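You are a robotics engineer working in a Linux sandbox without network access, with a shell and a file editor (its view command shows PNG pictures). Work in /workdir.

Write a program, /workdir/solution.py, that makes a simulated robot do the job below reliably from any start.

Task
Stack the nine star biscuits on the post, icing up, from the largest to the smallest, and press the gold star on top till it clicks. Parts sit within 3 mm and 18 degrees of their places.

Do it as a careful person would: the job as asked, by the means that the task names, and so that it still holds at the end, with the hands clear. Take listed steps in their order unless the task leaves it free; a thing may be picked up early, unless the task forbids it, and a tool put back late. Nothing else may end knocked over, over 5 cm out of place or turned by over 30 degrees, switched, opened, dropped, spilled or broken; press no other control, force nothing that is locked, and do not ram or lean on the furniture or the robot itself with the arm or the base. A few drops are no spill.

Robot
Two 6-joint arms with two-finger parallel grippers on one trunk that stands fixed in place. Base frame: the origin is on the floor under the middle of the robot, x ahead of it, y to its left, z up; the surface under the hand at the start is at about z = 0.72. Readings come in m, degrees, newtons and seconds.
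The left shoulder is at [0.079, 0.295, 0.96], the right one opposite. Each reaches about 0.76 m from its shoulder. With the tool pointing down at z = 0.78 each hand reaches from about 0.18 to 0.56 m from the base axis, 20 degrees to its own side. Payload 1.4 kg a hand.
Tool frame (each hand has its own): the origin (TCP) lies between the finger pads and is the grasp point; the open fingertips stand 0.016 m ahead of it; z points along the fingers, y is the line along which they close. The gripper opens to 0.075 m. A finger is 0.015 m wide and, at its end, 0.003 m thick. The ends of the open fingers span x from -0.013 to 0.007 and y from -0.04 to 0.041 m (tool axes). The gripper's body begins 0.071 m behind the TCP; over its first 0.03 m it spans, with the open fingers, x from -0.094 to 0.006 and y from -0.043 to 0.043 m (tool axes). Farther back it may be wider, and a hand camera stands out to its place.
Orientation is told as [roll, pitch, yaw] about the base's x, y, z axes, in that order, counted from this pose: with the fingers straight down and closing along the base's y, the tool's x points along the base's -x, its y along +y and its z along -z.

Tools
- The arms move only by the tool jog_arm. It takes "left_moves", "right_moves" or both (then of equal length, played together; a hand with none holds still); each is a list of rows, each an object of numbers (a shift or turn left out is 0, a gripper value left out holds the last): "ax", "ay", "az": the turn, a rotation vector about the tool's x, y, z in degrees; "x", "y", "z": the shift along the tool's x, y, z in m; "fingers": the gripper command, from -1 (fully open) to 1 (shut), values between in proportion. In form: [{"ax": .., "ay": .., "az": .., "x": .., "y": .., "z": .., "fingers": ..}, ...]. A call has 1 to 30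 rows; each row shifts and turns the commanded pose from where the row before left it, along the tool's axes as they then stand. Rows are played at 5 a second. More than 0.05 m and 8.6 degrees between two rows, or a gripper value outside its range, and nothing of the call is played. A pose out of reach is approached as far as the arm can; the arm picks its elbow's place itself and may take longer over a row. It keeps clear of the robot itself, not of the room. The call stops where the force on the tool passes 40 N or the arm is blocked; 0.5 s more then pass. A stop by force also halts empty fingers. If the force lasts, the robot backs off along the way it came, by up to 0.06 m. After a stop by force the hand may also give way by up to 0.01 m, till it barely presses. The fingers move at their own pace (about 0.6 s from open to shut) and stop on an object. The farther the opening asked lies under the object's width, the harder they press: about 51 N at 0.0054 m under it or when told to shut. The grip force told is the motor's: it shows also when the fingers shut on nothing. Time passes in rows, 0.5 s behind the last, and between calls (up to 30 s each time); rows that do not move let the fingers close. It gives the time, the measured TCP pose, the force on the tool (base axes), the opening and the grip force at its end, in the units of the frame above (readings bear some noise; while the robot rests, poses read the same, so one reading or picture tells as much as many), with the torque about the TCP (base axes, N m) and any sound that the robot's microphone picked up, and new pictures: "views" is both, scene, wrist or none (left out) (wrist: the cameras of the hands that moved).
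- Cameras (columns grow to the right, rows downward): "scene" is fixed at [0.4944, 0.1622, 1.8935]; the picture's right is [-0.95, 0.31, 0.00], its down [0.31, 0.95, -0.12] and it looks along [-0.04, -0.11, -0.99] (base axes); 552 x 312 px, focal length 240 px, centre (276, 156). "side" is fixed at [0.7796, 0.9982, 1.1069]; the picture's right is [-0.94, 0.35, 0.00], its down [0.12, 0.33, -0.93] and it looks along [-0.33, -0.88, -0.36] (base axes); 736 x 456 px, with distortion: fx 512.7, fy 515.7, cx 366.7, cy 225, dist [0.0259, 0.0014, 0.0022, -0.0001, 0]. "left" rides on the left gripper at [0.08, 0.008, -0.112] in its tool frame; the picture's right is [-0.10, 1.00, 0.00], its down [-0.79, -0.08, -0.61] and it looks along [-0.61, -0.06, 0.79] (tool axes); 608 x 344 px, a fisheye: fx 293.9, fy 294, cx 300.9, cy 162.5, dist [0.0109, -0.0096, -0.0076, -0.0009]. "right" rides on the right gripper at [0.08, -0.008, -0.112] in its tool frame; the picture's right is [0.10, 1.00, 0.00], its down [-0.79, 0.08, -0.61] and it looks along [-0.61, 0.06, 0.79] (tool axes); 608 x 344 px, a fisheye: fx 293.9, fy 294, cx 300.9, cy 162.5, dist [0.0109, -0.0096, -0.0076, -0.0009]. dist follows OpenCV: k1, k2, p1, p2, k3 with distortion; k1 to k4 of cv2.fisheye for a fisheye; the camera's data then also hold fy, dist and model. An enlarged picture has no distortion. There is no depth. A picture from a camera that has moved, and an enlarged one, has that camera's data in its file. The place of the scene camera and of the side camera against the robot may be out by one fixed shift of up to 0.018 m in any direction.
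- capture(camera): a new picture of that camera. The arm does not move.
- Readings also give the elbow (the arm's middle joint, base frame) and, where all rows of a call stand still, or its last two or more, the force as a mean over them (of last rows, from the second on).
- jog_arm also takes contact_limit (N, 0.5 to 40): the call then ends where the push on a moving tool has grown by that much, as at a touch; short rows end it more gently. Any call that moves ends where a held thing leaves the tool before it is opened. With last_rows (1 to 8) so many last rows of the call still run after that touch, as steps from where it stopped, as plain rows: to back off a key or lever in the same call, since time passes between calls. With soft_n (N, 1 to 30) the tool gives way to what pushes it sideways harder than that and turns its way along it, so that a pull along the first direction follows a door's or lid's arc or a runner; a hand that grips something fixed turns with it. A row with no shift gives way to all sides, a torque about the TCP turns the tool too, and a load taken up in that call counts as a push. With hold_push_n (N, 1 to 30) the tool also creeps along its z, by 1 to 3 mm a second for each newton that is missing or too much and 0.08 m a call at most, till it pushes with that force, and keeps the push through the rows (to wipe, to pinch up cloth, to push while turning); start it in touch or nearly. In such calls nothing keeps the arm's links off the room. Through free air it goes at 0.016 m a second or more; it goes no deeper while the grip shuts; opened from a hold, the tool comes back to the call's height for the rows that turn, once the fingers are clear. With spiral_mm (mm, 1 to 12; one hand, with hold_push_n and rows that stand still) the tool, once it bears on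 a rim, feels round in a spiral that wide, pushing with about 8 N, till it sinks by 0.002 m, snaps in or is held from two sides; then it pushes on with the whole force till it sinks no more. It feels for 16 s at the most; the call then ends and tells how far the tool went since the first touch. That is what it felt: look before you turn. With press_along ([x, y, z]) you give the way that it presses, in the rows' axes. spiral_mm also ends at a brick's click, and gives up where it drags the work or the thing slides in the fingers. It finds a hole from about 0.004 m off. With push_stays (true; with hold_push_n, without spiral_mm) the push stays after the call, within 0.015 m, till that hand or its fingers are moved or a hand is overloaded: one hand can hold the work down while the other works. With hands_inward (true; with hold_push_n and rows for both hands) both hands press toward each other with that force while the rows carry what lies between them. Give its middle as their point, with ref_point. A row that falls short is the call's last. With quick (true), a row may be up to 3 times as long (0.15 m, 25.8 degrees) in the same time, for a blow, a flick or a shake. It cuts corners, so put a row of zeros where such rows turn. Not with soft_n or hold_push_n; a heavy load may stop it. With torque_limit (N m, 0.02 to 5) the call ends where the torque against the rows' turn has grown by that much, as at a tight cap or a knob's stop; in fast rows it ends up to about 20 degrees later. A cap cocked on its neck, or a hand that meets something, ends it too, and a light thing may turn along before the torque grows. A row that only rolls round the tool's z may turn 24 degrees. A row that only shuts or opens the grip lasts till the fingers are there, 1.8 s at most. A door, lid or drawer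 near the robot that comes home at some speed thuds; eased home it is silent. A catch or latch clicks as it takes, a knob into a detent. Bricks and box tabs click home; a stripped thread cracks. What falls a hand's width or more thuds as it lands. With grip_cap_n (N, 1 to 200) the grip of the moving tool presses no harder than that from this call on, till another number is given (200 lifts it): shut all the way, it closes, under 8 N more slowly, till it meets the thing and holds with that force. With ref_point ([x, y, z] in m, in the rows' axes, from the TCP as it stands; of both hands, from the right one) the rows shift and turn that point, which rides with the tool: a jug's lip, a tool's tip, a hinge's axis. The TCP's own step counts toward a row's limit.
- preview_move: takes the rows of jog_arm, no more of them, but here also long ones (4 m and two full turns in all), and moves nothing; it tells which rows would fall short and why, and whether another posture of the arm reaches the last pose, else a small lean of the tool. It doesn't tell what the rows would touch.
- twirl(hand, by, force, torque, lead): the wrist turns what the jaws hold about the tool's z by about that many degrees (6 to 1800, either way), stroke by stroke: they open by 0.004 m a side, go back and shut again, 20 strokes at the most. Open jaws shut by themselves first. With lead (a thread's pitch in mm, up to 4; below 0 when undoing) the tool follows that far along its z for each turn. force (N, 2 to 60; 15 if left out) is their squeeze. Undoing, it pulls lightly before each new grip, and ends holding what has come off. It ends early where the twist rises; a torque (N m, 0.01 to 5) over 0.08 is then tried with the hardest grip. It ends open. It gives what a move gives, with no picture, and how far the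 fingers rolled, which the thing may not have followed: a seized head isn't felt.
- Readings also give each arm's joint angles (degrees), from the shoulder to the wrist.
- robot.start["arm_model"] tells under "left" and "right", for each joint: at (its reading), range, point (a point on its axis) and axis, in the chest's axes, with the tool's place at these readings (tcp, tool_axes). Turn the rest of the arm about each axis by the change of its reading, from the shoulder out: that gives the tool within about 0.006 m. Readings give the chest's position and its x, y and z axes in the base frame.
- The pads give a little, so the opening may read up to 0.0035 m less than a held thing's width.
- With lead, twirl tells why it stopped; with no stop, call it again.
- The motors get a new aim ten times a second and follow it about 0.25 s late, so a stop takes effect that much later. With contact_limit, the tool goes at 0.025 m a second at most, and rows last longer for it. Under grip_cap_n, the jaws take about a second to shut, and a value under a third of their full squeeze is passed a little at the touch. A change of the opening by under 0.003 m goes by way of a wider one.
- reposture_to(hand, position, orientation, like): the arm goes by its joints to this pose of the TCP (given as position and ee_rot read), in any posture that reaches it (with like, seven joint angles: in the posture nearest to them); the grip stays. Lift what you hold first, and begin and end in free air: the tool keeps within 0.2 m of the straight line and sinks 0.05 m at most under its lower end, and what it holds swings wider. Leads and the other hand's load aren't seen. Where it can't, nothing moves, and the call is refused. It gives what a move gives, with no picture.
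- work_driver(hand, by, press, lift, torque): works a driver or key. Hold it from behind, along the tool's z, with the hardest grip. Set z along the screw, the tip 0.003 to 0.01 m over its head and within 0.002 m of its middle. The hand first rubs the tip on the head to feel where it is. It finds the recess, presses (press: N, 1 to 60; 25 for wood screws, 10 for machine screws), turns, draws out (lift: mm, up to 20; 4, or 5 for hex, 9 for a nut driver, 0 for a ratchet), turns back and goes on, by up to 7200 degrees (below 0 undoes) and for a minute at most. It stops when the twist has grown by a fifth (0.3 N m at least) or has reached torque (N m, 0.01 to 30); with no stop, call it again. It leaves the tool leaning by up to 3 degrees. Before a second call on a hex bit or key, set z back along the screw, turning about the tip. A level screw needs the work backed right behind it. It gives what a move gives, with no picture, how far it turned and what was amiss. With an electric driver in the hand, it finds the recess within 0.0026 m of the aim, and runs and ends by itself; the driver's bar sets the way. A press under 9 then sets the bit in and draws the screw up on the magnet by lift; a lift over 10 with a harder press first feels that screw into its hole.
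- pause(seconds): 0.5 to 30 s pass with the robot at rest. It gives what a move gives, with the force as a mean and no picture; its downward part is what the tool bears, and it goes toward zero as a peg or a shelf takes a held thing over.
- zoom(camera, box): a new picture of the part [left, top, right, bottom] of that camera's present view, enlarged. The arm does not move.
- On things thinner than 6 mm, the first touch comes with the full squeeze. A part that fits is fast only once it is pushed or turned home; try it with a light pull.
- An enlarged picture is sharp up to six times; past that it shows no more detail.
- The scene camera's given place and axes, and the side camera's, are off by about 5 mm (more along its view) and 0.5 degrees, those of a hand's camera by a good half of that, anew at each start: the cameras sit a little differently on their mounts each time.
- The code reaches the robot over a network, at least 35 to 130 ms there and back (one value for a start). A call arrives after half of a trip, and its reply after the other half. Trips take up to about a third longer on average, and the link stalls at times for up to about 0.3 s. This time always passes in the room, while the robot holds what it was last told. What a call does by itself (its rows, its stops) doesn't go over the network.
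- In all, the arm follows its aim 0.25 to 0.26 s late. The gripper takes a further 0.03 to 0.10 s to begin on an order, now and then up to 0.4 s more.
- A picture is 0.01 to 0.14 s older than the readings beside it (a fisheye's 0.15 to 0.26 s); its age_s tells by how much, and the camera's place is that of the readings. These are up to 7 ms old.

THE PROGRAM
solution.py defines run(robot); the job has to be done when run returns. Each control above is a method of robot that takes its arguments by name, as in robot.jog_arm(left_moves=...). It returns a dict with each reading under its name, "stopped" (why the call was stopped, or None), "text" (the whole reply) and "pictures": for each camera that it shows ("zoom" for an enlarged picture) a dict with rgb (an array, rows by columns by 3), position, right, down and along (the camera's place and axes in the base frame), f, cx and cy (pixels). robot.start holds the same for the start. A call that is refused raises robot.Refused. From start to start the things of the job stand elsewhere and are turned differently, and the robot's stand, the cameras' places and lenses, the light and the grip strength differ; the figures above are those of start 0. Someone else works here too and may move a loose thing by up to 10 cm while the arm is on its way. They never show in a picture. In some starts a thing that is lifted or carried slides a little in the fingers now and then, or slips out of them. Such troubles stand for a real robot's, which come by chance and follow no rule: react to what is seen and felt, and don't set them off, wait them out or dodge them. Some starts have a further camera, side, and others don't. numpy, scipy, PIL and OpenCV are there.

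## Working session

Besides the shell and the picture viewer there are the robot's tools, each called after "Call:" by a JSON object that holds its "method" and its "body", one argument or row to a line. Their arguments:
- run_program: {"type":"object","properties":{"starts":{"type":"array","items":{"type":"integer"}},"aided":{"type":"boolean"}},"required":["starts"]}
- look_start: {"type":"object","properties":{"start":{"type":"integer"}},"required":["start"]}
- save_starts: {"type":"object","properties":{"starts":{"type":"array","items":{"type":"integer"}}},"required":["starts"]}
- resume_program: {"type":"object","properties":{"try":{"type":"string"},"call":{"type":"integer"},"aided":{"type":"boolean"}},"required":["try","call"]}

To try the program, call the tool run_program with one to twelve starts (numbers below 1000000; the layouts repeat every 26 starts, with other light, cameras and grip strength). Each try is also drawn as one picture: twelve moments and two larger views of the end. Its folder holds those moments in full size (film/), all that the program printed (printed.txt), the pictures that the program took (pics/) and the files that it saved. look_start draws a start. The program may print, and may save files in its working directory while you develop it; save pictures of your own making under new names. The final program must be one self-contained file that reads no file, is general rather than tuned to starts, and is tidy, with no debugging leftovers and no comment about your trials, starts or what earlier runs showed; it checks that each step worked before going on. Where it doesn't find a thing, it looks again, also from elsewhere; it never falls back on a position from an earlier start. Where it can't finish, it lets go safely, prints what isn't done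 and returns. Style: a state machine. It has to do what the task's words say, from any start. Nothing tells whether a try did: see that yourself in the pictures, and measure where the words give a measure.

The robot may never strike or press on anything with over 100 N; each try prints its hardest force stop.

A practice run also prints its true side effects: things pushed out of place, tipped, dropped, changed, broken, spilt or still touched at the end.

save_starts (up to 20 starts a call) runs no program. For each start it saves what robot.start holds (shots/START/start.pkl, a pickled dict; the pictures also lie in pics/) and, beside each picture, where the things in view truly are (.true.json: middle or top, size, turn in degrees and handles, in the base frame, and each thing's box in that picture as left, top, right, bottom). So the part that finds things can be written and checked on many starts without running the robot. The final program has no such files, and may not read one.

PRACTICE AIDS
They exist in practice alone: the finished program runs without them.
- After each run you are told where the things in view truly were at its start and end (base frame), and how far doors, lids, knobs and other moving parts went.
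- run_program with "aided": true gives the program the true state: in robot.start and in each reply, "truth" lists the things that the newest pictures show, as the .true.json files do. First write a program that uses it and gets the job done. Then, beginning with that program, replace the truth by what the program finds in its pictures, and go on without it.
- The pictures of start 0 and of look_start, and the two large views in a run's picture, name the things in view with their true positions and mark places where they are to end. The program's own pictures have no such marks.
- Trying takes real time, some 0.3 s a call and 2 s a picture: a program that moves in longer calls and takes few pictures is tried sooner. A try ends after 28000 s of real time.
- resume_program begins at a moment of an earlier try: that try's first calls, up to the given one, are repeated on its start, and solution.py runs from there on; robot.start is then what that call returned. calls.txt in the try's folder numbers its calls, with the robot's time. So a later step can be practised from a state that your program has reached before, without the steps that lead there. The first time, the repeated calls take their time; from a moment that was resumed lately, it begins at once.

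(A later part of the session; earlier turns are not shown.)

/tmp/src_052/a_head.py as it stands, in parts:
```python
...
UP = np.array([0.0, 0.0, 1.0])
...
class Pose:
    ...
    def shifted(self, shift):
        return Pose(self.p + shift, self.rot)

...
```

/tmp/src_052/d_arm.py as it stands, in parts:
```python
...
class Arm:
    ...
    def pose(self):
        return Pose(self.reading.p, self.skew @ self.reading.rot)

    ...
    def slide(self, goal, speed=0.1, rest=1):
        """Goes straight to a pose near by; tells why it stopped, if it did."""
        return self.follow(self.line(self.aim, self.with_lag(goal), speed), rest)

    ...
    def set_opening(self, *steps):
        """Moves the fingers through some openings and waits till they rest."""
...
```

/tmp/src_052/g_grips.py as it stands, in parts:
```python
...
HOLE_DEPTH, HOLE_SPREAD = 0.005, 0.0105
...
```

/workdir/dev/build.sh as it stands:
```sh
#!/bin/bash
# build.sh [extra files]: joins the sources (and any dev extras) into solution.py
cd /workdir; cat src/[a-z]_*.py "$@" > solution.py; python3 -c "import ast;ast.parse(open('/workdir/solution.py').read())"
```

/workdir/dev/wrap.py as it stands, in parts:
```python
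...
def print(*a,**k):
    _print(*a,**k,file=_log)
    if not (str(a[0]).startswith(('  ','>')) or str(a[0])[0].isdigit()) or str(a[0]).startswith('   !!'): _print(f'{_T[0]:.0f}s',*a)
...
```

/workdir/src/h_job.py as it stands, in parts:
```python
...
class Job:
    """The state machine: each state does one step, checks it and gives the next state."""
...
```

```bash
cd /workdir && cat dev/x6.py; echo ----; cat dev/x7.py; echo ----; cat src/a_head.py src/b_parts.py src/c_vision.py
```

```text
def run(robot):
    J=Job(Counted(robot));J.prepare();J.survey();J.inspect()
    out=open('stress.txt','w',buffering=1);tot=[0,0,0]
    allb=list(J.table.biscuits)
    J.part=max(allb,key=lambda p:min(a.distance(p.pose) for a in J.arms));J.table.next_part=lambda:J.part
    J.table.count=int(round(J.part.rank))
    s=J.choose;sp=Arm.set_opening;last={}
    def so(a,*st):
        len(st)>1 and cv2.imwrite(f'in_{tot[0]}.jpg',a.look(J.part.pose.p,0.02).rgb[...,::-1]);p0=a.pose.p;lag=a.aim.p-a.reading.p;sp(a,*st);fr=spin(-UP*J.way.azimuth)
        if len(st)>1: last.update(h=a.pose,d=np.round(fr@(a.pose.p-p0)*1000,1),lag=np.round(fr@lag*1000,1),o=round(a.opening*1000,1))
    Arm.set_opening=so
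    try:
      for cyc in range(7):
        try:
            J.tries=0
            while s not in (J.pick,J.give_up): s=s()
            s=J.approach;arm,way=J.arm,J.way;tot[0]+=1;last.clear();o2=None
            J.pick();tot[1]+=1;arm.steady();tot[2]+=J.holding();o2=arm.opening
            arm.reach(last['h'].shifted(UP*0.001),0.03,0.003,1);J.let_go()
            arm.slide(arm.pose.shifted(UP*0.03),0.06)
        except Trouble as e:
            print('   trouble',e);J.back_off();s=J.choose
        last.pop('h',0);_print(J.way.lean,round(J.arm.distance(J.part.pose),3),round(wrap(J.way.azimuth-J.part.pose.yaw-hole_turn(J.table.count),60)),last,o2,file=out)
    finally: pickle.dump((MOVES,{}),open('moves.pkl','wb'))
    print('result',tot)
----
def run(robot):
    robot=resumed(robot,'')
    a=Arm(robot,'right');a.aim=a.reading
    hi=Pose((0.716,-0.4578,0.847),a.reading.rot);lo=hi.shifted(np.array([0.028,-0.002,-0.024]));lo2=lo.shifted(-UP*0.026)
    a.reach(hi,0.05,0.002,2)
    def watch(l,g):
        o=[(a.reading.p-g.p)*1000];t=_T[0]
        for i in range(4):
            a.note(robot.pause(seconds=0.5));o.append((a.reading.p-g.p)*1000)
        _print(l,f'{t-t0:.1f}s',*[x[[0,2]] for x in o],a.joints[1:4])
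    for sp in (0.1,0.05,0.025):
        for l,g in (('lo',lo),('lo2',lo2),('hi',hi)):
            t0=_T[0];a.slide(g,sp);watch(f'{sp} {l}',g)
----
"""Stacks nine star biscuits on the hexagonal post and presses the gold star on top.

The overhead camera finds the parts. Every grasp and every fit is then guided by the hand's own
camera, which fits models of the parts to enlarged pictures, so that the errors of the arm's
readings drop out. `Job` is the state machine. Lengths are in metres, angles in degrees.
"""
import itertools
from collections import namedtuple

import cv2
import numpy as np
from scipy import ndimage
from scipy.spatial.transform import Rotation

UP = np.array([0.0, 0.0, 1.0])
TOOL_DOWN = np.diag([-1.0, 1.0, -1.0])


# ---------------------------------------------------------------- geometry

def spin(vector):
    """The rotation matrix of a rotation vector given in degrees."""
    return cv2.Rodrigues(np.radians(np.asarray(vector, float)))[0]


def turn_of(matrix):
    """The rotation vector of a matrix, in degrees."""
    return np.degrees(Rotation.from_matrix(matrix).as_rotvec())


def heading(azimuth):
    return np.array([np.cos(np.radians(azimuth)), np.sin(np.radians(azimuth)), 0.0])


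def azimuth_of(vector):
    return float(np.degrees(np.arctan2(vector[1], vector[0])))


def wrap(angle, period=360.0):
    return (angle + period / 2) % period - period / 2


def length(vector):
    return float(np.linalg.norm(vector))


def aligning(axis, other=UP):
    """The least rotation that brings an axis along another."""
    normal = np.cross(axis, other)
    return spin(normal / max(length(normal), 1e-12) * np.degrees(np.arctan2(length(normal), axis @ other)))


class Pose:
    """A rigid placement; `a @ b` chains two of them."""

    def __init__(self, p=(0, 0, 0), rot=np.eye(3)):
        self.p, self.rot = np.array(p, float), np.array(rot, float)

    @staticmethod
    def flat(p, yaw=0.0):
        return Pose(p, spin(UP * yaw))

    def __matmul__(self, other):
        return Pose(self.rot @ other.p + self.p, self.rot @ other.rot)

    def __call__(self, points):
        return np.asarray(points) @ self.rot.T + self.p

    def inverse(self):
        return Pose(-self.rot.T @ self.p, self.rot.T)

    def shifted(self, shift):
        return Pose(self.p + shift, self.rot)

    def toward(self, other, part):
        return Pose(self.p + part * (other.p - self.p), spin(part * turn_of(other.rot @ self.rot.T)) @ self.rot)

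    def angle_to(self, other):
        return length(turn_of(other.rot @ self.rot.T))

    @property
    def yaw(self):
        return azimuth_of((aligning(self.rot[:, 2]) @ self.rot)[:, 0])

    @property
    def tilt(self):
        return float(np.degrees(np.arccos(np.clip(self.rot[2, 2], -1, 1))))


def apart(one, other):
    """The level distance between two poses."""
    return length((one.p - other.p)[:2])


def ring(radius, z, count=24, start=0.0):
    angles = np.radians(start) + np.arange(count) * 2 * np.pi / count
    return np.c_[radius * np.cos(angles), radius * np.sin(angles), np.full(count, z)]


def lathe(profile, count=24):
    """The corners of a convex body of revolution from (radius, height) pairs."""
    return np.vstack([ring(radius, z, count) for radius, z in profile])


# ---------------------------------------------------------------- the parts

TABLE = 0.72
RIM = 0.009
COUNT = 9
THICK = 0.012
ICING_HOLE = 0.0084


def tip_radius(rank):
    """From a biscuit's middle to its tips; rank 0 is the largest."""
    return 0.0579 - 0.00414 * rank


def icing_star(rank):
    """The icing's corners. A biscuit's frame lies in the middle of the icing with x toward a tip."""
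    tips, notches = ring(0.05735 - 0.004155 * rank, 0.0, 6), ring(0.03075 - 0.002164 * rank, 0.0, 6, 30)
    return np.stack([tips, notches], axis=1).reshape(-1, 3)


def icing_edges(rank):
    """The straight edges of the icing, clear of the pearls."""
    tips, notches = icing_star(rank)[::2], icing_star(rank)[1::2]
    hole = ring(ICING_HOLE / np.cos(np.pi / 6), 0.0, 6, hole_turn(rank))
    clear = 0.15 + 0.035 * rank
    sides = [(tips[i], notches[i], clear, 0.92) for i in range(6)] + [(notches[i - 1], tips[i], 0.08, 1 - clear) for i in range(6)]
    sides += [(hole[i], hole[i - 1], 0.12, 0.88) for i in range(6)]
    return [(start + low * (end - start), start + high * (end - start)) for start, end, low, high in sides]


def hole_turn(rank):
    """The hole's corners point at tips and at notches by turns."""
    return 30.0 * (rank % 2)


def biscuit_shape(rank):
    """A biscuit's six points, each a convex piece."""
    radius = tip_radius(rank)
    notch = (0.56 * radius + 0.001) * heading(30)
    point = np.array([(0, 0), notch[:2], (radius - 0.0005, 0.0013), (radius - 0.0005, -0.0013), notch[:2] * (1, -1)])
    piece = np.vstack([np.c_[point, np.full(5, z)] for z in (0.0, -THICK)])
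    return [Pose.flat((0, 0, 0), 60 * i)(piece) for i in range(6)]


# The stand's frame lies on the table with x toward a corner of the post.
BASE_RADIUS, BASE_TOP, POST_RADIUS, POST_SHOULDER, POST_TOP = 0.056, 0.0165, 0.0069, 0.1232, 0.14
BASE_SHAPE = [lathe([(BASE_RADIUS, 0.002), (BASE_RADIUS, 0.0124), (0.0546, 0.0156), (0.0514, 0.017)], 64)]


def post_shape(foot):
    """The part of the post above a height: shaft with taper, and pin."""
    return [np.vstack([ring(POST_RADIUS, min(foot, POST_SHOULDER), 6), ring(POST_RADIUS, POST_SHOULDER, 6), ring(0.0032, 0.13, 6)]),
            lathe([(0.0032, 0.13), (0.0032, 0.138), (0.002, POST_TOP)], 16)]


def stack_top(count):
    """The height over the table of the stack with so many biscuits on it."""
    return BASE_TOP + count * THICK


def seat(rank):
    """A biscuit's place in the stand's frame."""
    return Pose.flat(UP * stack_top(rank + 1), -hole_turn(rank))


# The gold star's frame lies under its socket with x along the plate.
STAR_MIDDLE, STAR_HEIGHT, STAR_THICK, STAR_SEAT = 0.0258, 0.0456, 0.008, 0.128


def gold_star_shape():
    pieces = [lathe([(0.011, 0.0), (0.011, 0.0031), (0.0075, 0.0051)], 32), lathe([(0.0075, 0.001), (0.0075, 0.0164)])]
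    point = np.array([(0, 0), (0.0062, 0.0086), (0.0006, 0.0198), (-0.0006, 0.0198), (-0.0062, 0.0086)])
    piece = np.vstack([np.c_[point[:, 0], np.full(5, y), point[:, 1]] for y in (-STAR_THICK / 2, STAR_THICK / 2)])
    return pieces + [Pose(UP * STAR_MIDDLE, spin((0, 72 * i, 0)))(piece) for i in range(5)]


STAR_SHAPE = gold_star_shape()


# ---------------------------------------------------------------- pictures

class View:
    """A picture with its camera; `pose` has the axes right, down and along."""

    def __init__(self, picture, pose=None):
        self.rgb = picture["rgb"]
        self.pose = pose or Pose(picture["position"], Rotation.from_matrix(
            np.column_stack([picture[axis] for axis in ("right", "down", "along")])).as_matrix())
        self.f, self.centre = picture["f"], np.array([picture["cx"], picture["cy"]])
        self.fisheye = picture["dist"] if picture.get("model") == "fisheye" else None
        self.size = np.array(self.rgb.shape[1::-1])
        self._colours = None

    def project(self, points):
        local = (np.atleast_2d(points) - self.pose.p) @ self.pose.rot
        if self.fisheye is None:
            return local[:, :2] / np.maximum(local[:, 2:], 1e-3) * self.f + self.centre
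        off = np.maximum(np.hypot(local[:, 0], local[:, 1]), 1e-9)
        angle = np.arctan2(off, local[:, 2])
        bent = angle * np.polyval([*self.fisheye[::-1], 1.0], np.minimum(angle, 1.2) ** 2)
        return local[:, :2] * (bent / off)[:, None] * self.f + self.centre

    def rays(self, pixels):
        """Directions through pixels of a picture without distortion."""
        pixels = np.atleast_2d(pixels)
        return np.c_[(pixels - self.centre) / self.f, np.ones(len(pixels))] @ self.pose.rot.T

    def on_level(self, pixels, z):
        rays = self.rays(pixels)
        return self.pose.p + rays * ((z - self.pose.p[2]) / np.minimum(rays[:, 2:], -1e-3))

    def box(self, middle, halves):
        """The box within the picture that is nearest to the one asked for."""
        halves = np.minimum(halves, self.size / 2).astype(int)
        middle = np.clip(np.round(middle), halves, self.size - halves).astype(int)
        return np.r_[middle - halves, middle + halves].tolist()

    def contains(self, pixels, margin=0):
        return np.all((pixels >= margin) & (pixels <= self.size - margin), axis=-1)

    @property
    def colours(self):
        if self._colours is None:
            self._colours = Colours(self.rgb)
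        return self._colours


class Colours:
    """Maps of a picture that are above zero where a material shows, whatever the light's tint."""

    def __init__(self, rgb):
        self.smooth = cv2.GaussianBlur(rgb.astype(np.float32), (0, 0), 0.8)
        logs = np.log(self.smooth + 8)
        red, blue = logs[..., 0] - logs[..., 1], logs[..., 2] - logs[..., 1]
        self.light = self.smooth.mean(axis=2)
        grey = (np.abs(red - 0.05) < 0.2) & (np.abs(blue + 0.05) < 0.22) & (self.light > 50)
        if grey.mean() > 0.03:
            red, blue = red - np.median(red[grey]), blue - np.median(blue[grey])
        self.red_ratio, self.blue_ratio = red, blue
        self.green = -0.22 - red
        self.red = np.minimum(red + blue - 0.1, red - 0.12)
        self.baked = np.minimum(np.minimum(red - blue - 0.3, 0.25 * red - blue - 0.2), np.minimum(2 * red, -2 * blue - 0.2))
        self.gold = np.minimum(red - blue - 0.35, 3 * red)
        self.tinted = -0.2 - blue


def sample(image, pixels):
    """Bilinear values of an image at an array (rows, columns, 2) of pixel places."""
    pixels = (pixels - 0.5).astype(np.float32)
    return cv2.remap(image, pixels[..., 0], pixels[..., 1], cv2.INTER_LINEAR, borderMode=cv2.BORDER_REPLICATE)


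def blobs(mask, least):
    """The pixel places of each connected patch of at least so many pixels."""
    labels, _ = ndimage.label(mask)
    for number, box in enumerate(ndimage.find_objects(labels), 1):
        rows, columns = np.nonzero(labels[box] == number)
        if len(rows) >= least:
            yield np.c_[columns + box[1].start, rows + box[0].start] + 0.5


# ---------------------------------------------------------------- fitting models to pictures

def hulls_of(view, pose, pieces):
    """Each convex piece's outline in the picture: its corners and their pixels."""
    outlines = []
    for corners in pieces:
        pixels = view.project(pose(corners))
        order = cv2.convexHull(pixels.astype(np.float32), returnPoints=False)[:, 0]
        outlines.append((corners[order], pixels[order]))
    return outlines


def normals_of(steps):
    return np.c_[steps[:, 1], -steps[:, 0]] / np.maximum(np.hypot(steps[:, 0], steps[:, 1]), 1e-9)[:, None]


def covered(pixels, hulls, margin):
    """Which pixels lie in one of the convex outlines, each grown by a margin."""
    inside = np.zeros(len(pixels), bool)
    for _, corners in hulls:
        normals = normals_of(np.roll(corners, -1, axis=0) - corners)
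        inside |= (pixels @ normals.T - (corners * normals).sum(axis=1)).max(axis=1) < margin
    return inside


def silhouette(pieces, count=400):
    """The outline of a body made of convex pieces, as `fit` takes it."""
    def outline(view, pose):
        hulls = hulls_of(view, pose, pieces)
        steps = [np.roll(pixels, -1, axis=0) - pixels for _, pixels in hulls]
        pitch = max(2.0, sum(np.hypot(*step.T).sum() for step in steps) / count / 1.5)
        points, normals = [], []
        for index, ((corners, _), step) in enumerate(zip(hulls, steps)):
            run = np.r_[0, np.cumsum(np.hypot(*step.T))]
            places = np.arange(pitch / 2, run[-1], pitch)
            edge = np.searchsorted(run, places) - 1
            part = ((places - run[edge]) / (run[edge + 1] - run[edge]))[:, None]
            on_edge = corners[edge] * (1 - part) + np.roll(corners, -1, axis=0)[edge] * part
            normal = normals_of(step[edge])
            free = ~covered(view.project(pose(on_edge)) + 2 * normal, hulls[:index] + hulls[index + 1:], 0.5)
            points.append(on_edge[free])
            normals.append(normal[free])
        return np.vstack(points), np.vstack(normals)
    return outline


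def flat_outline(edges, per_edge=20):
    """The outline of straight edges (start, end) of a face that lies to their left, seen from above."""
    part = np.linspace(0, 1, per_edge)[None, :, None]
    starts, ends = np.array(edges)[:, :1], np.array(edges)[:, 1:]
    points = (starts * (1 - part) + ends * part).reshape(-1, 3)
    ahead = points + np.repeat(ends[:, 0] - starts[:, 0], per_edge, axis=0) * 0.01

    def outline(view, pose):
        return points, normals_of(view.project(pose(points)) - view.project(pose(ahead)))
    return outline


def edge_offsets(field, pixels, normals, reach):
    """How far out along each normal the nearest fall of the field through zero lies (nan: none)."""
    places = np.arange(-reach - 4, reach + 4.1, 0.5)
    values = sample(field, pixels[:, None] + places[None, :, None] * normals[:, None])
    falls = (values[:, :-1] > 0) & (values[:, 1:] <= 0) & (np.abs(places[:-1]) <= reach)
    nearest = np.where(falls, np.abs(places[:-1] + 0.25), np.inf).argmin(axis=1)
    rows = np.arange(len(pixels))
    high, low = values[rows, nearest], values[rows, nearest + 1]
    offsets = places[nearest] + 0.5 * high / np.maximum(high - low, 1e-6)
    return np.where(falls[rows, nearest], offsets, np.nan)


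def sharpened(view, pixels, normals, offsets):
    """Moves the offsets to where the colour is half way between the two sides."""
    places = np.arange(-2.5, 2.6, 0.5)
    known = np.nan_to_num(offsets)
    colours = sample(view.colours.smooth, pixels[:, None] + (known[:, None] + places)[..., None] * normals[:, None])
    change = colours[:, -1] - colours[:, 0]
    slope = np.maximum((np.diff(colours, axis=1) * change[:, None]).sum(axis=2), 0) ** 2
    return offsets + slope @ (places[:-1] + 0.25) / np.maximum(slope.sum(axis=1), 1e-9)


class Fit:
    """A fitted pose; for each part, the count of outline points that met an edge and their share of those in view."""

    def __init__(self, pose, points=(0,), shares=(0.0,)):
        self.pose, self.points, self.shares = pose, points, shares

    def holds(self, share, points):
        return self.shares[0] >= share and self.points[0] >= points


def fit(view, parts, guess, sway, reaches, hidden=(), prior=None):
    """Fits a model's outlines to the edges in a picture.

    parts: (outline, field, slack); an outline may show wider or narrower by about slack pixels.
    sway: how far the pose may lie from the prior (the guess if none is given): three lengths,
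    then three angles. reaches: how many pixels to search in each round. hidden: convex outlines
    of what stands in front.
    """
    pose, prior, widening = guess, prior or guess, np.zeros(len(parts))
    stiffness = 1 / np.r_[sway[:3], np.radians(sway[3:]), [slack for *_, slack in parts]] ** 2
    for reach in reaches:
        points, normals, targets, owners = [], [], [], []
        for index, (outline, field, _) in enumerate(parts):
            corners, normal = outline(view, pose)
            pixels = view.project(pose(corners)) + widening[index] * normal
            seen = view.contains(pixels, 4) & ~covered(pixels, hidden, 4)
            if seen.any():
                corners, normal, pixels = corners[seen], normal[seen], pixels[seen]
                offsets = sharpened(view, pixels, normal, edge_offsets(field, pixels, normal, reach))
                points.append(corners)
                normals.append(normal)
                targets.append((pixels * normal).sum(axis=1) + offsets)
                owners.append(np.eye(len(parts))[np.full(len(corners), index)])
        if sum(np.isfinite(target).sum() for target in targets) < 12:
            return Fit(pose)
        in_view = np.vstack(owners).sum(axis=0)
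        found = np.isfinite(np.concatenate(targets))
        points, normals, targets, owners = (np.concatenate(rows)[found] for rows in (points, normals, targets, owners))
        for width in np.maximum(0.5, reach * np.array([0.6, 0.35, 0.2, 0.12])):
            placed = pose(points)
            pixels = view.project(placed)
            errors = targets - owners @ widening - (pixels * normals).sum(axis=1)
            slopes = np.column_stack([((view.project(placed + 1e-5 * axis) - pixels) * normals).sum(axis=1) / 1e-5
                                      for axis in np.eye(3)])
            slopes = np.c_[slopes, np.cross(placed - pose.p, slopes), owners]
            weights = 1 / (1 + (errors / width) ** 2) ** 2 / max(width, 1.0) ** 2
            strayed = np.r_[pose.p - prior.p, np.radians(turn_of(pose.rot @ prior.rot.T)), widening]
            step = np.linalg.solve(slopes.T @ (slopes * weights[:, None]) + np.diag(stiffness),
                                   slopes.T @ (errors * weights) - stiffness * strayed)
            pose, widening = Pose(pose.p + step[:3], spin(np.degrees(step[3:6])) @ pose.rot), widening + step[6:]
    met = owners[np.abs(errors) < 1.2].sum(axis=0)
    return Fit(pose, met, met / np.maximum(in_view, 1))


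def scan(view, field, polygon, guess, reach, turns, hidden=()):
    """Slides and turns a level polygon about a guess; gives the pose where it covers the field best."""
    pitch = 0.001
    half = int(np.linalg.norm(polygon, axis=1).max() / pitch) + 5
    span = int(reach / pitch)
    x, y = np.meshgrid(*[np.arange(-half - span, half + span + 1) * pitch] * 2)
    pixels = view.project(guess.p + np.c_[x.ravel(), y.ravel(), np.zeros(x.size)])
    known = (view.contains(pixels) & ~covered(pixels, hidden, 0)).reshape(x.shape)
    level = (np.sign(sample(field, pixels.reshape(*x.shape, 2))) * known).astype(np.float32)
    trials = []
    for turn in turns:
        inside = np.zeros((2 * half + 1,) * 2, np.float32)
        corners = Pose.flat((0, 0, 0), guess.yaw + turn)(polygon)[:, :2] / pitch + half
        cv2.fillPoly(inside, [np.round(corners * 16).astype(np.int32)], 1.0, shift=4)
        pattern = 2 * inside - cv2.dilate(inside, cv2.getStructuringElement(cv2.MORPH_ELLIPSE, (9, 9)))
        _, score, _, place = cv2.minMaxLoc(cv2.matchTemplate(level, pattern, cv2.TM_CCORR))
        trials.append((score, turn, place))
    _, turn, place = max(trials)
    return Pose.flat(guess.p + np.r_[np.array(place) - span, 0] * pitch, guess.yaw + turn)


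def sweep(view, field, pieces, guess, reach):
    """Slides a body across the line of sight, at a few distances; gives the pose where it covers the field best."""
    shrink = 4
    span = int(view.f * reach / length(guess.p - view.pose.p) / shrink)
    level = cv2.resize(np.sign(field), None, fx=1 / shrink, fy=1 / shrink, interpolation=cv2.INTER_AREA)
    trials = []
    for scale in (0.8, 0.9, 1.0, 1.12, 1.25):
        pose = Pose(view.pose.p + scale * (guess.p - view.pose.p), guess.rot)
        inside = np.zeros_like(level)
        for _, corners in hulls_of(view, pose, pieces):
            cv2.fillConvexPoly(inside, np.round(corners / shrink).astype(np.int32), 1.0)
        pattern = 2 * inside - cv2.dilate(inside, np.ones((9, 9)))
        _, score, _, place = cv2.minMaxLoc(cv2.matchTemplate(np.pad(level, span), pattern, cv2.TM_CCORR))
        ray = view.rays(view.project(pose.p) + shrink * (np.array(place) - span))[0]
        trials.append((score / (np.abs(pattern).sum() + 1), Pose(view.pose.p + ray * length(pose.p - view.pose.p) / length(ray), guess.rot)))
    return max(trials, key=lambda trial: trial[0])[1]
```

```bash
cd /workdir && cat src/d_arm.py src/f_table.py
```

```text
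# ---------------------------------------------------------------- the arms

FULL_OPENING = 0.075
FINGERTIP = np.array([0.0068, 0.0, 0.016])
FINGERTIP_SPREAD = 0.0034
PAD = np.array([0.0, 0.0, 0.006])
TRAVEL_HEIGHT = 0.935
ELBOW_STOP, ELBOW_PLANNED, ELBOW_EASY = 17.5, 22, 30
FRICTION = np.array([0.08, 0.32, 0.2, 0.22, 0.11, 0.1])     # how far each joint stays behind its command
READINESS = np.array([0.2, 0.09, 0.3, 1.5, 1.0, 1.5])       # how freely each joint is used for fine corrections


class Trouble(Exception):
    """A step did not work."""


def hand_pose(fingertips, azimuth, lean, roll=0.0):
    """The tool's pose with its fingertips at a place, leaning forward from straight down and rolled about its fingers."""
    rot = spin(UP * azimuth) @ spin((0, -lean, 0)) @ TOOL_DOWN @ spin(UP * roll)
    return Pose(fingertips - rot @ FINGERTIP, rot)


def finger_shape(opening):
    """The two fingers as convex pieces in the tool's frame."""
    blade = np.array([(0.007, 0, 0.016), (-0.004, 0, 0.016), (0.007, 0.003, 0.016), (-0.004, 0.003, 0.016),
                      (0.007, 0, -0.045), (-0.06, 0, -0.04), (0.007, 0.022, -0.045), (-0.06, 0.022, -0.04)])
    return [(blade + (0, opening / 2, 0)) * (1, sign, 1) for sign in (1, -1)]


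class Chain:
    """An arm's joints, from the robot's own model of it."""

    def __init__(self, start, side):
        model = start["arm_model"][side]
        chest = Pose(start["chest position"], np.array(start["chest axes"]).T)
        self.used = [i for i, axis in enumerate(model["axis"]) if np.any(axis)]
        self.zero = np.array(model["at"])[self.used]
        self.low, self.high = np.array(model["range"])[self.used].T
        self.points = chest(np.array(model["point"])[self.used])
        axes = np.array(model["axis"])[self.used] @ chest.rot.T
        self.axes = axes / np.linalg.norm(axes, axis=1)[:, None]
        self.tool = chest @ Pose(model["tcp"], Rotation.from_matrix(np.array(model["tool_axes"]).T).as_matrix())
        self.shoulder = self.points[0]
        upper, fore = self.points[2] - self.points[1], self.points[3] - self.points[2]
        self.straight = self.zero[2] - np.degrees(np.arctan2(np.cross(upper, fore) @ self.axes[2], upper @ fore))

    def forward(self, joints):
        """The tool's pose, and each joint's point and axis."""
        rot, shift, points, axes = np.eye(3), np.zeros(3), [], []
        for point, axis, angle in zip(self.points, self.axes, joints - self.zero):
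            points.append(rot @ point + shift)
            axes.append(rot @ axis)
            rot = rot @ spin(axis * angle)
            shift = points[-1] - rot @ point
        return Pose(shift, rot) @ self.tool, np.array(points), np.array(axes)

    def solve(self, pose, joints=None, bend=ELBOW_PLANNED):
        """The joint angles that give a pose with the elbow up and at least so far bent, or None."""
        if joints is None:
            joints = np.array([0.0, 30.0, 90.0, 20.0, 90.0, 0.0])
            swing = azimuth_of(pose.p - self.shoulder) - azimuth_of(self.points[3] - self.shoulder)
            joints[0] = self.zero[0] + wrap(swing) * self.axes[0, 2]
        low = np.maximum(self.low + 2, [-180, -180, self.straight + bend, -180, 15, -180])
        high = np.minimum(self.high - 2, [180, 180, 180, 180, 165, 180])
        for _ in range(25):
            now, points, axes = self.forward(joints)
            error = np.r_[pose.p - now.p, 0.2 * cv2.Rodrigues(pose.rot @ now.rot.T)[0][:, 0]]
            if np.abs(error).max() < 1e-4:
                return joints
            slopes = np.vstack([np.cross(axes, now.p - points).T, 0.2 * axes.T])
            step = np.degrees(np.linalg.solve(slopes.T @ slopes + 1e-5 * np.eye(6), slopes.T @ error))
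            joints, last = np.clip(joints + step * min(1.0, 30 / np.abs(step).max()), low, high), joints
            if np.abs(joints - last).max() < 0.1 * min(np.abs(step).max(), 10):
                break
        return None

    def strain(self, joints):
        """A cost that grows as joints near their ends and the elbow straightens."""
        room = np.minimum(joints - self.low, self.high - joints)
        return float((np.maximum(0, 1 - room / 20) ** 2).sum() + max(0, (self.straight + 45 - joints[2]) / 25) ** 2
                     + ((joints[4] - 90) / 60) ** 2)


class Arm:
    """One arm. `pose` is the tool's pose as read, turned by the error that its camera last showed."""

    def __init__(self, robot, side):
        self.robot, self.side = robot, side
        self.sign = 1 if side == "left" else -1
        self.chain = Chain(robot.start, side)
        self.skew, self.floor = np.eye(3), TABLE + 0.008
        self.heard, self.parked = "", False
        self.note(robot.start)
        self.aim, self.drag = self.reading, np.zeros(6)
        self.lens = robot.start["pictures"][side]
        self.mount = self.reading.inverse() @ View(self.lens).pose

    def note(self, reply):
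        def value(name):
            return np.array(reply[f"{self.side}_{name}"], float)
        self.reading = Pose(value("position"), Rotation.from_euler("xyz", value("ee_rot"), degrees=True).as_matrix() @ TOOL_DOWN)
        self.joints = value("joint angles")[self.chain.used]
        self.opening = float(value("opening"))
        self.heard += str(reply.get("heard") or "")

    @property
    def pose(self):
        return Pose(self.reading.p, self.skew @ self.reading.rot)

    def as_read(self, pose):
        return Pose(pose.p, self.skew.T @ pose.rot)

    def bearing(self, pose):
        return azimuth_of(pose.p - self.chain.shoulder)

    def distance(self, pose):
        return length((pose.p - self.chain.shoulder)[:2])

    def solve(self, pose, joints=None, bend=ELBOW_PLANNED):
        return self.chain.solve(self.as_read(pose), joints, bend)

    def drawn_in(self, aim):
        """An aim brought so near that the elbow stays off its stop, beyond which the hand would plunge."""
        if self.distance(aim) > 0.42:
            for shift in np.arange(0.0, 0.05, 0.0015):
                nearer = aim.shifted(-shift * heading(self.bearing(aim)))
                if self.chain.solve(nearer, bend=ELBOW_STOP) is not None:
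                    return nearer
        return aim

    def joints_for(self, aim):
        """The joint angles for a command, or the present ones if there are none."""
        for start in (self.joints, None):
            if (joints := self.chain.solve(aim, start, 2)) is not None:
                return joints
        return self.joints

    def play(self, rows):
        """Plays rows; tells why they stopped, if they did."""
        self.parked = False
        for first in range(0, len(rows), 30):
            reply = self.robot.jog_arm(**{f"{self.side}_moves": rows[first:first + 30]})
            self.note(reply)
            if reply["stopped"]:
                self.aim = self.reading
                return reply["stopped"]
        return None

    def follow(self, aims, rest=1):
        """Leads the commanded pose through poses that are given as they would be read, and rests for some rows."""
        rows = []
        for aim in map(self.drawn_in, aims):
            start = self.aim
            self.drag = np.clip(self.drag + self.joints_for(aim) - self.joints_for(start), -FRICTION, FRICTION)
            count = int(max(length(aim.p - start.p) / 0.049, start.angle_to(aim) / 8.4)) + 1
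            for index in range(1, count + 1):
                between = start.toward(aim, index / count)
                step = self.aim.inverse() @ between
                rows.append(dict(zip(("x", "y", "z", "ax", "ay", "az"), map(float, (*step.p, *turn_of(step.rot))))))
                self.aim = between
        stopped = self.play(rows + [{} for _ in range(rest)])
        if rest and self.joints[2] < self.chain.straight + 40:
            self.steady()
        return stopped

    def steady(self):
        """Waits till the arm has stopped swaying, as it does for a while when it is stretched."""
        for _ in range(4):
            last = self.reading.p
            self.play([{}])
            if length(self.reading.p - last) < 0.001:
                break

    def line(self, start, end, speed):
        """The rows' poses from one pose to another, swinging about the shoulder."""
        swings = [self.bearing(pose) for pose in (start, end)]
        first, last = (Pose.flat(self.chain.shoulder, swing).inverse() @ pose for swing, pose in zip(swings, (start, end)))
        swing = wrap(swings[1] - swings[0])
        way = np.hypot(length(last.p - first.p), np.radians(swing) * max(first.p[0], last.p[0]))
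        elbow = np.radians(abs(self.joints_for(end)[2] - self.joints_for(start)[2]))
        count = int(max(way / speed, 0.26 * elbow / speed, (first.angle_to(last) + abs(swing) / 2) / 40) * 5) + 1
        return [Pose.flat(self.chain.shoulder, swings[0] + swing * part) @ first.toward(last, part)
                for part in np.arange(1, count + 1) / count]

    def turned(self, turn):
        """The command that turns the joints by some angles; those that turn back have friction to overcome."""
        extra = (FRICTION * np.sign(turn) - self.drag) * np.clip(np.abs(turn) / 0.15 - 0.3, 0, 1)
        return self.chain.forward(self.joints_for(self.aim) + turn + extra)[0]

    def with_lag(self, pose):
        """The command that would bring the tool to a pose if the arm lagged as it does now."""
        lag = self.aim.rot @ self.reading.rot.T
        aim = Pose(pose.p + self.aim.p - self.reading.p, lag @ self.as_read(pose).rot)
        joints = self.chain.solve(aim, self.joints, 2)
        return aim if joints is None else self.turned(joints - self.joints_for(self.aim))

    def nudged(self, goal, point):
        """The command that closes a small gap at a point of the tool, mostly by the wrist, whose friction matters least."""
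        now, points, axes = self.chain.forward(self.joints)
        slopes = np.vstack([np.radians(np.cross(axes, now(point) - points).T) / 0.0005, axes.T])
        error = np.r_[(goal(point) - self.pose(point)) / 0.0005, turn_of(goal.rot @ self.pose.rot.T)]
        return self.turned(np.linalg.solve(slopes.T @ slopes + np.diag(READINESS ** -2.0), slopes.T @ error))

    def slide(self, goal, speed=0.1, rest=1):
        """Goes straight to a pose near by; tells why it stopped, if it did."""
        return self.follow(self.line(self.aim, self.with_lag(goal), speed), rest)

    def raised(self, pose):
        """A pose lifted to the travelling height, and drawn in or pushed out as far as the reach demands."""
        outward = heading(self.bearing(pose))
        for shift in (0.0, -0.02, -0.04, 0.02, -0.06, 0.04, -0.09):
            high = pose.shifted(UP * max(0.0, TRAVEL_HEIGHT - pose.p[2]) + shift * outward)
            if self.solve(high, bend=ELBOW_EASY) is not None:
                return high
        return pose.shifted(UP * max(0.0, TRAVEL_HEIGHT - pose.p[2]))

    def travel(self, goal, speed=0.22):
        """Goes to a pose above everything on the table, or straight if it is close."""
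        if self.solve(goal) is None:
            raise Trouble(f"the {self.side} arm cannot reach there")
        close = length((goal.p - self.pose.p)[:2]) < 0.04 and self.pose.angle_to(goal) < 20
        sag = UP * np.clip(self.aim.p[2] - self.reading.p[2], 0.003, 0.012)
        aims = [self.aim]
        for corner in [goal] if close else [self.raised(self.pose), self.raised(goal), goal]:
            corner = self.as_read(corner).shifted(sag)
            if length(corner.p - aims[-1].p) > 0.002 or corner.angle_to(aims[-1]) > 1:
                aims += self.line(aims[-1], corner, speed / 2 if close else speed)
        stopped = self.follow(aims[1:], 2)
        if stopped or length(self.pose.p - goal.p) > 0.04:
            self.aim = self.reading
            raise Trouble(f"the {self.side} arm did not get there: {stopped}")

    def reach(self, goal, speed, within, tries, point=FINGERTIP):
        """Slides to a pose and closes the gap that friction leaves at a point, without bearing on anything hard; gives the gap."""
        stopped, start = self.slide(goal, speed), self.aim.p
        for attempt in range(tries):
            aim = self.nudged(goal, point)
            there = length(goal(point) - self.pose(point)) < within * (1 + attempt / 5) and self.pose.angle_to(goal) < 2.0
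            if stopped or there or length(aim.p - start) > 0.025:
                break
            stopped = self.follow([aim])
        return length(goal(point) - self.pose(point))

    def relax(self):
        """Stops bearing on anything."""
        self.follow([self.reading], 2)

    def set_opening(self, *steps):
        """Moves the fingers through some openings and waits till they rest."""
        rows = [{"fingers": float(np.clip(1 - 2 * opening / FULL_OPENING, -1, 1))} for opening in steps] + [{}]
        for _ in range(3):
            last = self.opening
            self.play(rows)
            if abs(self.opening - steps[-1]) < 0.0008 or abs(self.opening - last) < 0.0005:
                break
            rows = [{}]

    def park(self):
        """Goes out of the other arm's way and out of the overhead camera's view of the table."""
        if not self.parked:
            self.travel(hand_pose(np.array([0.10, 0.55 * self.sign, 0.97]), 80 * self.sign, 20))
            self.parked = True

    def look(self, point, radius):
        """An enlarged picture of a ball round a point, from the hand's camera."""
        camera = self.pose @ self.mount
        wide = View(self.lens, camera)
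        half = np.clip(wide.f * np.arctan(radius / length(point - camera.p)), 45, wide.size.min() / 2)
        box = wide.box(wide.project(point)[0], half)
        return View(self.robot.zoom(camera=self.side, box=box)["pictures"]["zoom"], camera)

    def fingers_in(self, view):
        return hulls_of(view, self.pose, finger_shape(self.opening))

    def level_by(self, seen, height=0.0):
        """Takes a thing that stands level at a height over the table as the measure of the readings; gives its pose anew."""
        in_tool = self.pose.inverse() @ seen
        self.skew = aligning(seen.rot[:, 2]) @ self.skew
        self.floor = (self.pose @ in_tool).p[2] - height
        return self.pose @ in_tool

    def calibrate(self):
        """Finds where the camera truly sits on the hand, from the fingertips in its picture."""
        view = self.look(self.pose(FINGERTIP), 0.06)
        light = view.colours.light
        rays = []
        for sign in (1, -1):
            expected = view.project(self.pose(FINGERTIP + (0, sign * (self.opening + FINGERTIP_SPREAD) / 2, 0)))[0]
            left, top = np.maximum(np.round(expected - 50).astype(int), 0)
            patch = light[top:top + 130, left:left + 100]
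            dark, bright = np.percentile(patch[-25:], 5), np.median(patch[:15])
            finger = [blob for blob in blobs(patch < (dark + bright) / 2, 200) if blob[:, 1].max() > len(patch) - 1]
            if len(finger) != 1 or finger[0][:, 1].min() < 2 or bright < 1.8 * dark:
                return False
            highest = finger[0][:, 1].min()
            tip = finger[0][finger[0][:, 1] < highest + 3, 0].mean() + left, highest + top - 0.5
            rays.append(view.rays(tip)[0] @ self.pose.rot)
        rays = [ray / ray[2] for ray in rays]
        depth = (self.opening + FINGERTIP_SPREAD) / (rays[0][1] - rays[1][1])
        place = FINGERTIP - depth * (rays[0] + rays[1]) / 2
        if length(place - self.mount.p) > 0.015:
            return False
        self.mount = Pose(place, self.mount.rot)
        return True



# ---------------------------------------------------------------- what lies on the table

def hand_spheres():
    """The hand behind its fingertips as balls (x, y, z, radius) in the tool's frame."""
    fingers = [(0, 0, 0.0, 0.008), (-0.006, 0, -0.016, 0.013), (-0.014, 0, -0.035, 0.021), (-0.04, 0, -0.04, 0.018)]
    body = [(x, y, z, 0.022) for x in (-0.016, -0.044, -0.072) for y in (-0.026, 0, 0.026) for z in (-0.072, -0.1, -0.13)]
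    camera = [(0.08, y, -0.114, 0.012) for y in (-0.008, 0.008)] + [(x, 0, -0.116, 0.012) for x in (0.02, 0.04, 0.06)]
    return np.array(fingers + body + camera)


HAND, FINGER_BALLS = hand_spheres(), 4
TRUNK_FRONT, TRUNK_SIDE, TRUNK_TOP = 0.175, 0.45, 0.885


class Table:
    """What is known of the things on the table, in the terms of the arms' readings."""

    def __init__(self):
        self.stand, self.count = None, 0
        self.biscuits, self.bare = [], []
        self.fresh = False      # no part has been gone for since the lists were made
        self.shunned = []       # ways that did not work for the part that is due

    def survey(self, robot, parts=True):
        """Finds the stand and lists the parts anew: the overhead camera's whole picture shows where to enlarge it."""
        wide = View(robot.capture(camera="scene")["pictures"]["scene"])

        def enlarged(pose):
            box = wide.box(wide.project(pose.p)[0], wide.size / 10)
            return View(robot.zoom(camera="scene", box=box)["pictures"]["zoom"], wide.pose)

        self.take_stand(enlarged(self.stand) if self.count else wide)
        if parts:
            self.biscuits, self.bare, self.fresh = [], [], True
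            for spot in spots_in(wide)[:16]:
                known = any(apart(spot.pose, patch.pose) < 0.025 for patch in self.biscuits + self.bare)
                if not known and not self.on_stand(spot):
                    self.take_parts(enlarged(spot.pose))

    def take_stand(self, view):
        base = base_in(view, self.stand if self.count else None)
        if base and (self.stand is None or apart(base, self.stand) > 0.03):
            self.stand = Pose(base.p, (self.stand or base).rot)

    def take_parts(self, view):
        """Adds the loose parts in a picture; of two patches at one place the larger, which is less hidden, counts."""
        for listed, patches in zip((self.biscuits, self.bare), parts_in(view)):
            patches, listed[:] = sorted(listed + patches, key=lambda patch: -patch.area), []
            for patch in patches:
                if not self.on_stand(patch) and all(apart(patch.pose, other.pose) > 0.03 for other in listed):
                    listed.append(patch)

    def take_missing(self, view):
        """Adds what is missing from a slanting picture, in which sizes are too rough to tell ranks."""
        if self.stand is None:
            self.take_stand(view)
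        known = [patch.pose for patch in self.biscuits] + [self.stand] * bool(self.count)
        icings, bare = ([patch for patch in patches if all(apart(patch.pose, pose) > 0.06 for pose in known)]
                        for patches in parts_in(view))
        if self.count == COUNT:
            self.bare += bare
        elif icings and self.next_part() is None:
            self.biscuits.append(min(icings, key=lambda patch: abs(patch.rank - self.count)))
            self.biscuits[-1].rank = self.count

    def on_stand(self, patch):
        return self.stand is not None and apart(patch.pose, self.stand) < (BASE_RADIUS + 0.004 if self.count else 0.03)

    def next_part(self):
        """The largest biscuit, if all are in sight or its size is the one that is due; at last the gold star."""
        if self.count == COUNT:
            return self.star()
        nearest = min(self.biscuits, key=lambda patch: abs(patch.rank - self.count), default=None)
        if len(self.biscuits) == COUNT - self.count:
            return min(self.biscuits, key=lambda patch: patch.rank)
        return nearest if nearest and abs(nearest.rank - self.count) < 0.55 else None

    def star(self):
        likely = [patch for patch in self.bare if 0.00015 < patch.area < 0.0013 and patch.glow > 0.35]
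        return max(likely, key=lambda patch: patch.glow, default=None)

    def clearance(self, arm, pose, joints, floor, but):
        """The least gap between an arm and the trunk, the sheets' rims or the things on the table, but for one of them."""
        things = [(self.stand.p, BASE_RADIUS, BASE_TOP), (self.stand.p, POST_RADIUS, POST_TOP)]
        things += [(self.stand.p, tip_radius(rank), stack_top(rank + 1)) for rank in range(self.count)]
        things += [(patch.pose.p, tip_radius(patch.rank), THICK + 0.004) for patch in self.biscuits if patch is not but]
        things += [(patch.pose.p, 0.025, STAR_HEIGHT + 0.004) for patch in [self.star()] if patch and patch is not but]
        links = arm.chain.forward(joints)[1][2:]
        along = np.vstack([np.linspace(start, end, 6) for start, end in zip(links, links[1:])])
        middles, radii = np.vstack([pose(HAND[:, :3]), along]), np.r_[HAND[:, 3], np.full(len(along), 0.04)]
        gaps = [np.maximum(np.hypot(*(middles - place)[:, :2].T) - radius, middles[:, 2] - floor - top) - radii
                for place, radius, top in things]
        gaps.append(np.max([middles[:, 0] - TRUNK_FRONT, np.abs(middles[:, 1]) - TRUNK_SIDE, middles[:, 2] - TRUNK_TOP], axis=0) - radii)
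        return min(np.min(gaps), (middles[:, 2] - floor - RIM - radii)[FINGER_BALLS:].min())

    def cost(self, arm, poses, floor, but=None):
        """How ill an arm goes through some poses, with the table at a height; infinite if it can't."""
        total, joints = 0.0, None
        for pose in poses:
            joints = arm.solve(pose, joints)
            gap = -1 if joints is None else self.clearance(arm, pose, joints, floor, but)
            if gap < 0.003:
                return np.inf
            total += arm.chain.strain(joints) + 3 * max(0.0, 1 - gap / 0.02) ** 2
        azimuth = azimuth_of(poses[0].rot[:, 2])
        return total / len(poses) + sum(way.arm is arm and abs(wrap(way.azimuth - azimuth)) < 15 for way in self.shunned)
```

```bash
cd /workdir && grep -n "FIRM_LEAN\|stand.yaw)\|find_held_star" src/*.py | cut -c1-190; ls runs | tail -3
```

```text
src/e_see.py:122:def find_held_star(view, hand, guess, roll, hidden):
src/g_grips.py:63:    nearest = stand.yaw + 60 * np.floor((arm.bearing(stand) - stand.yaw) / 60)
src/h_job.py:6:FIRM_LEAN = 42  # flatter fingers need a stretched arm, and they ride up a hole's near rim
src/h_job.py:205:        slant = max(0, way.lean - FIRM_LEAN)
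src/h_job.py:245:            seen = find_held_star(view, arm.pose, guess, self.way.roll, fingers)
src/h_job.py:275:        table.stand = Pose.flat(stand(UP * POST_TOP) - UP * POST_TOP, stand.yaw)
src/h_job.py:398:                self.losses += self.way.lean <= FIRM_LEAN
055_start116
055_start117
055_start118
```

```bash
cd /workdir && cat > dev/x8.py <<'E'
_DROPPED=set()
_carry0=Job.carry
@functools.wraps(_carry0)
def _carry1(self):
    k=self.table.count
    if k not in _DROPPED and k in (1,3,6,8,9):
        _DROPPED.add(k);a=self.arm
        if k in (3,8): a.slide(a.pose.shifted(UP*0.05),0.08)
        o=a.opening
        a.set_opening(0.02 if k==9 else 0.0)
        a.set_opening(0.0 if k==9 else HOLE_SPREAD)
        print(f'   !! test drop of part {k+1}')
    return _carry0(self)
Job.carry=_carry1
E
dev/build.sh dev/wrap.py dev/x8.py
```

```text
(no output)
```

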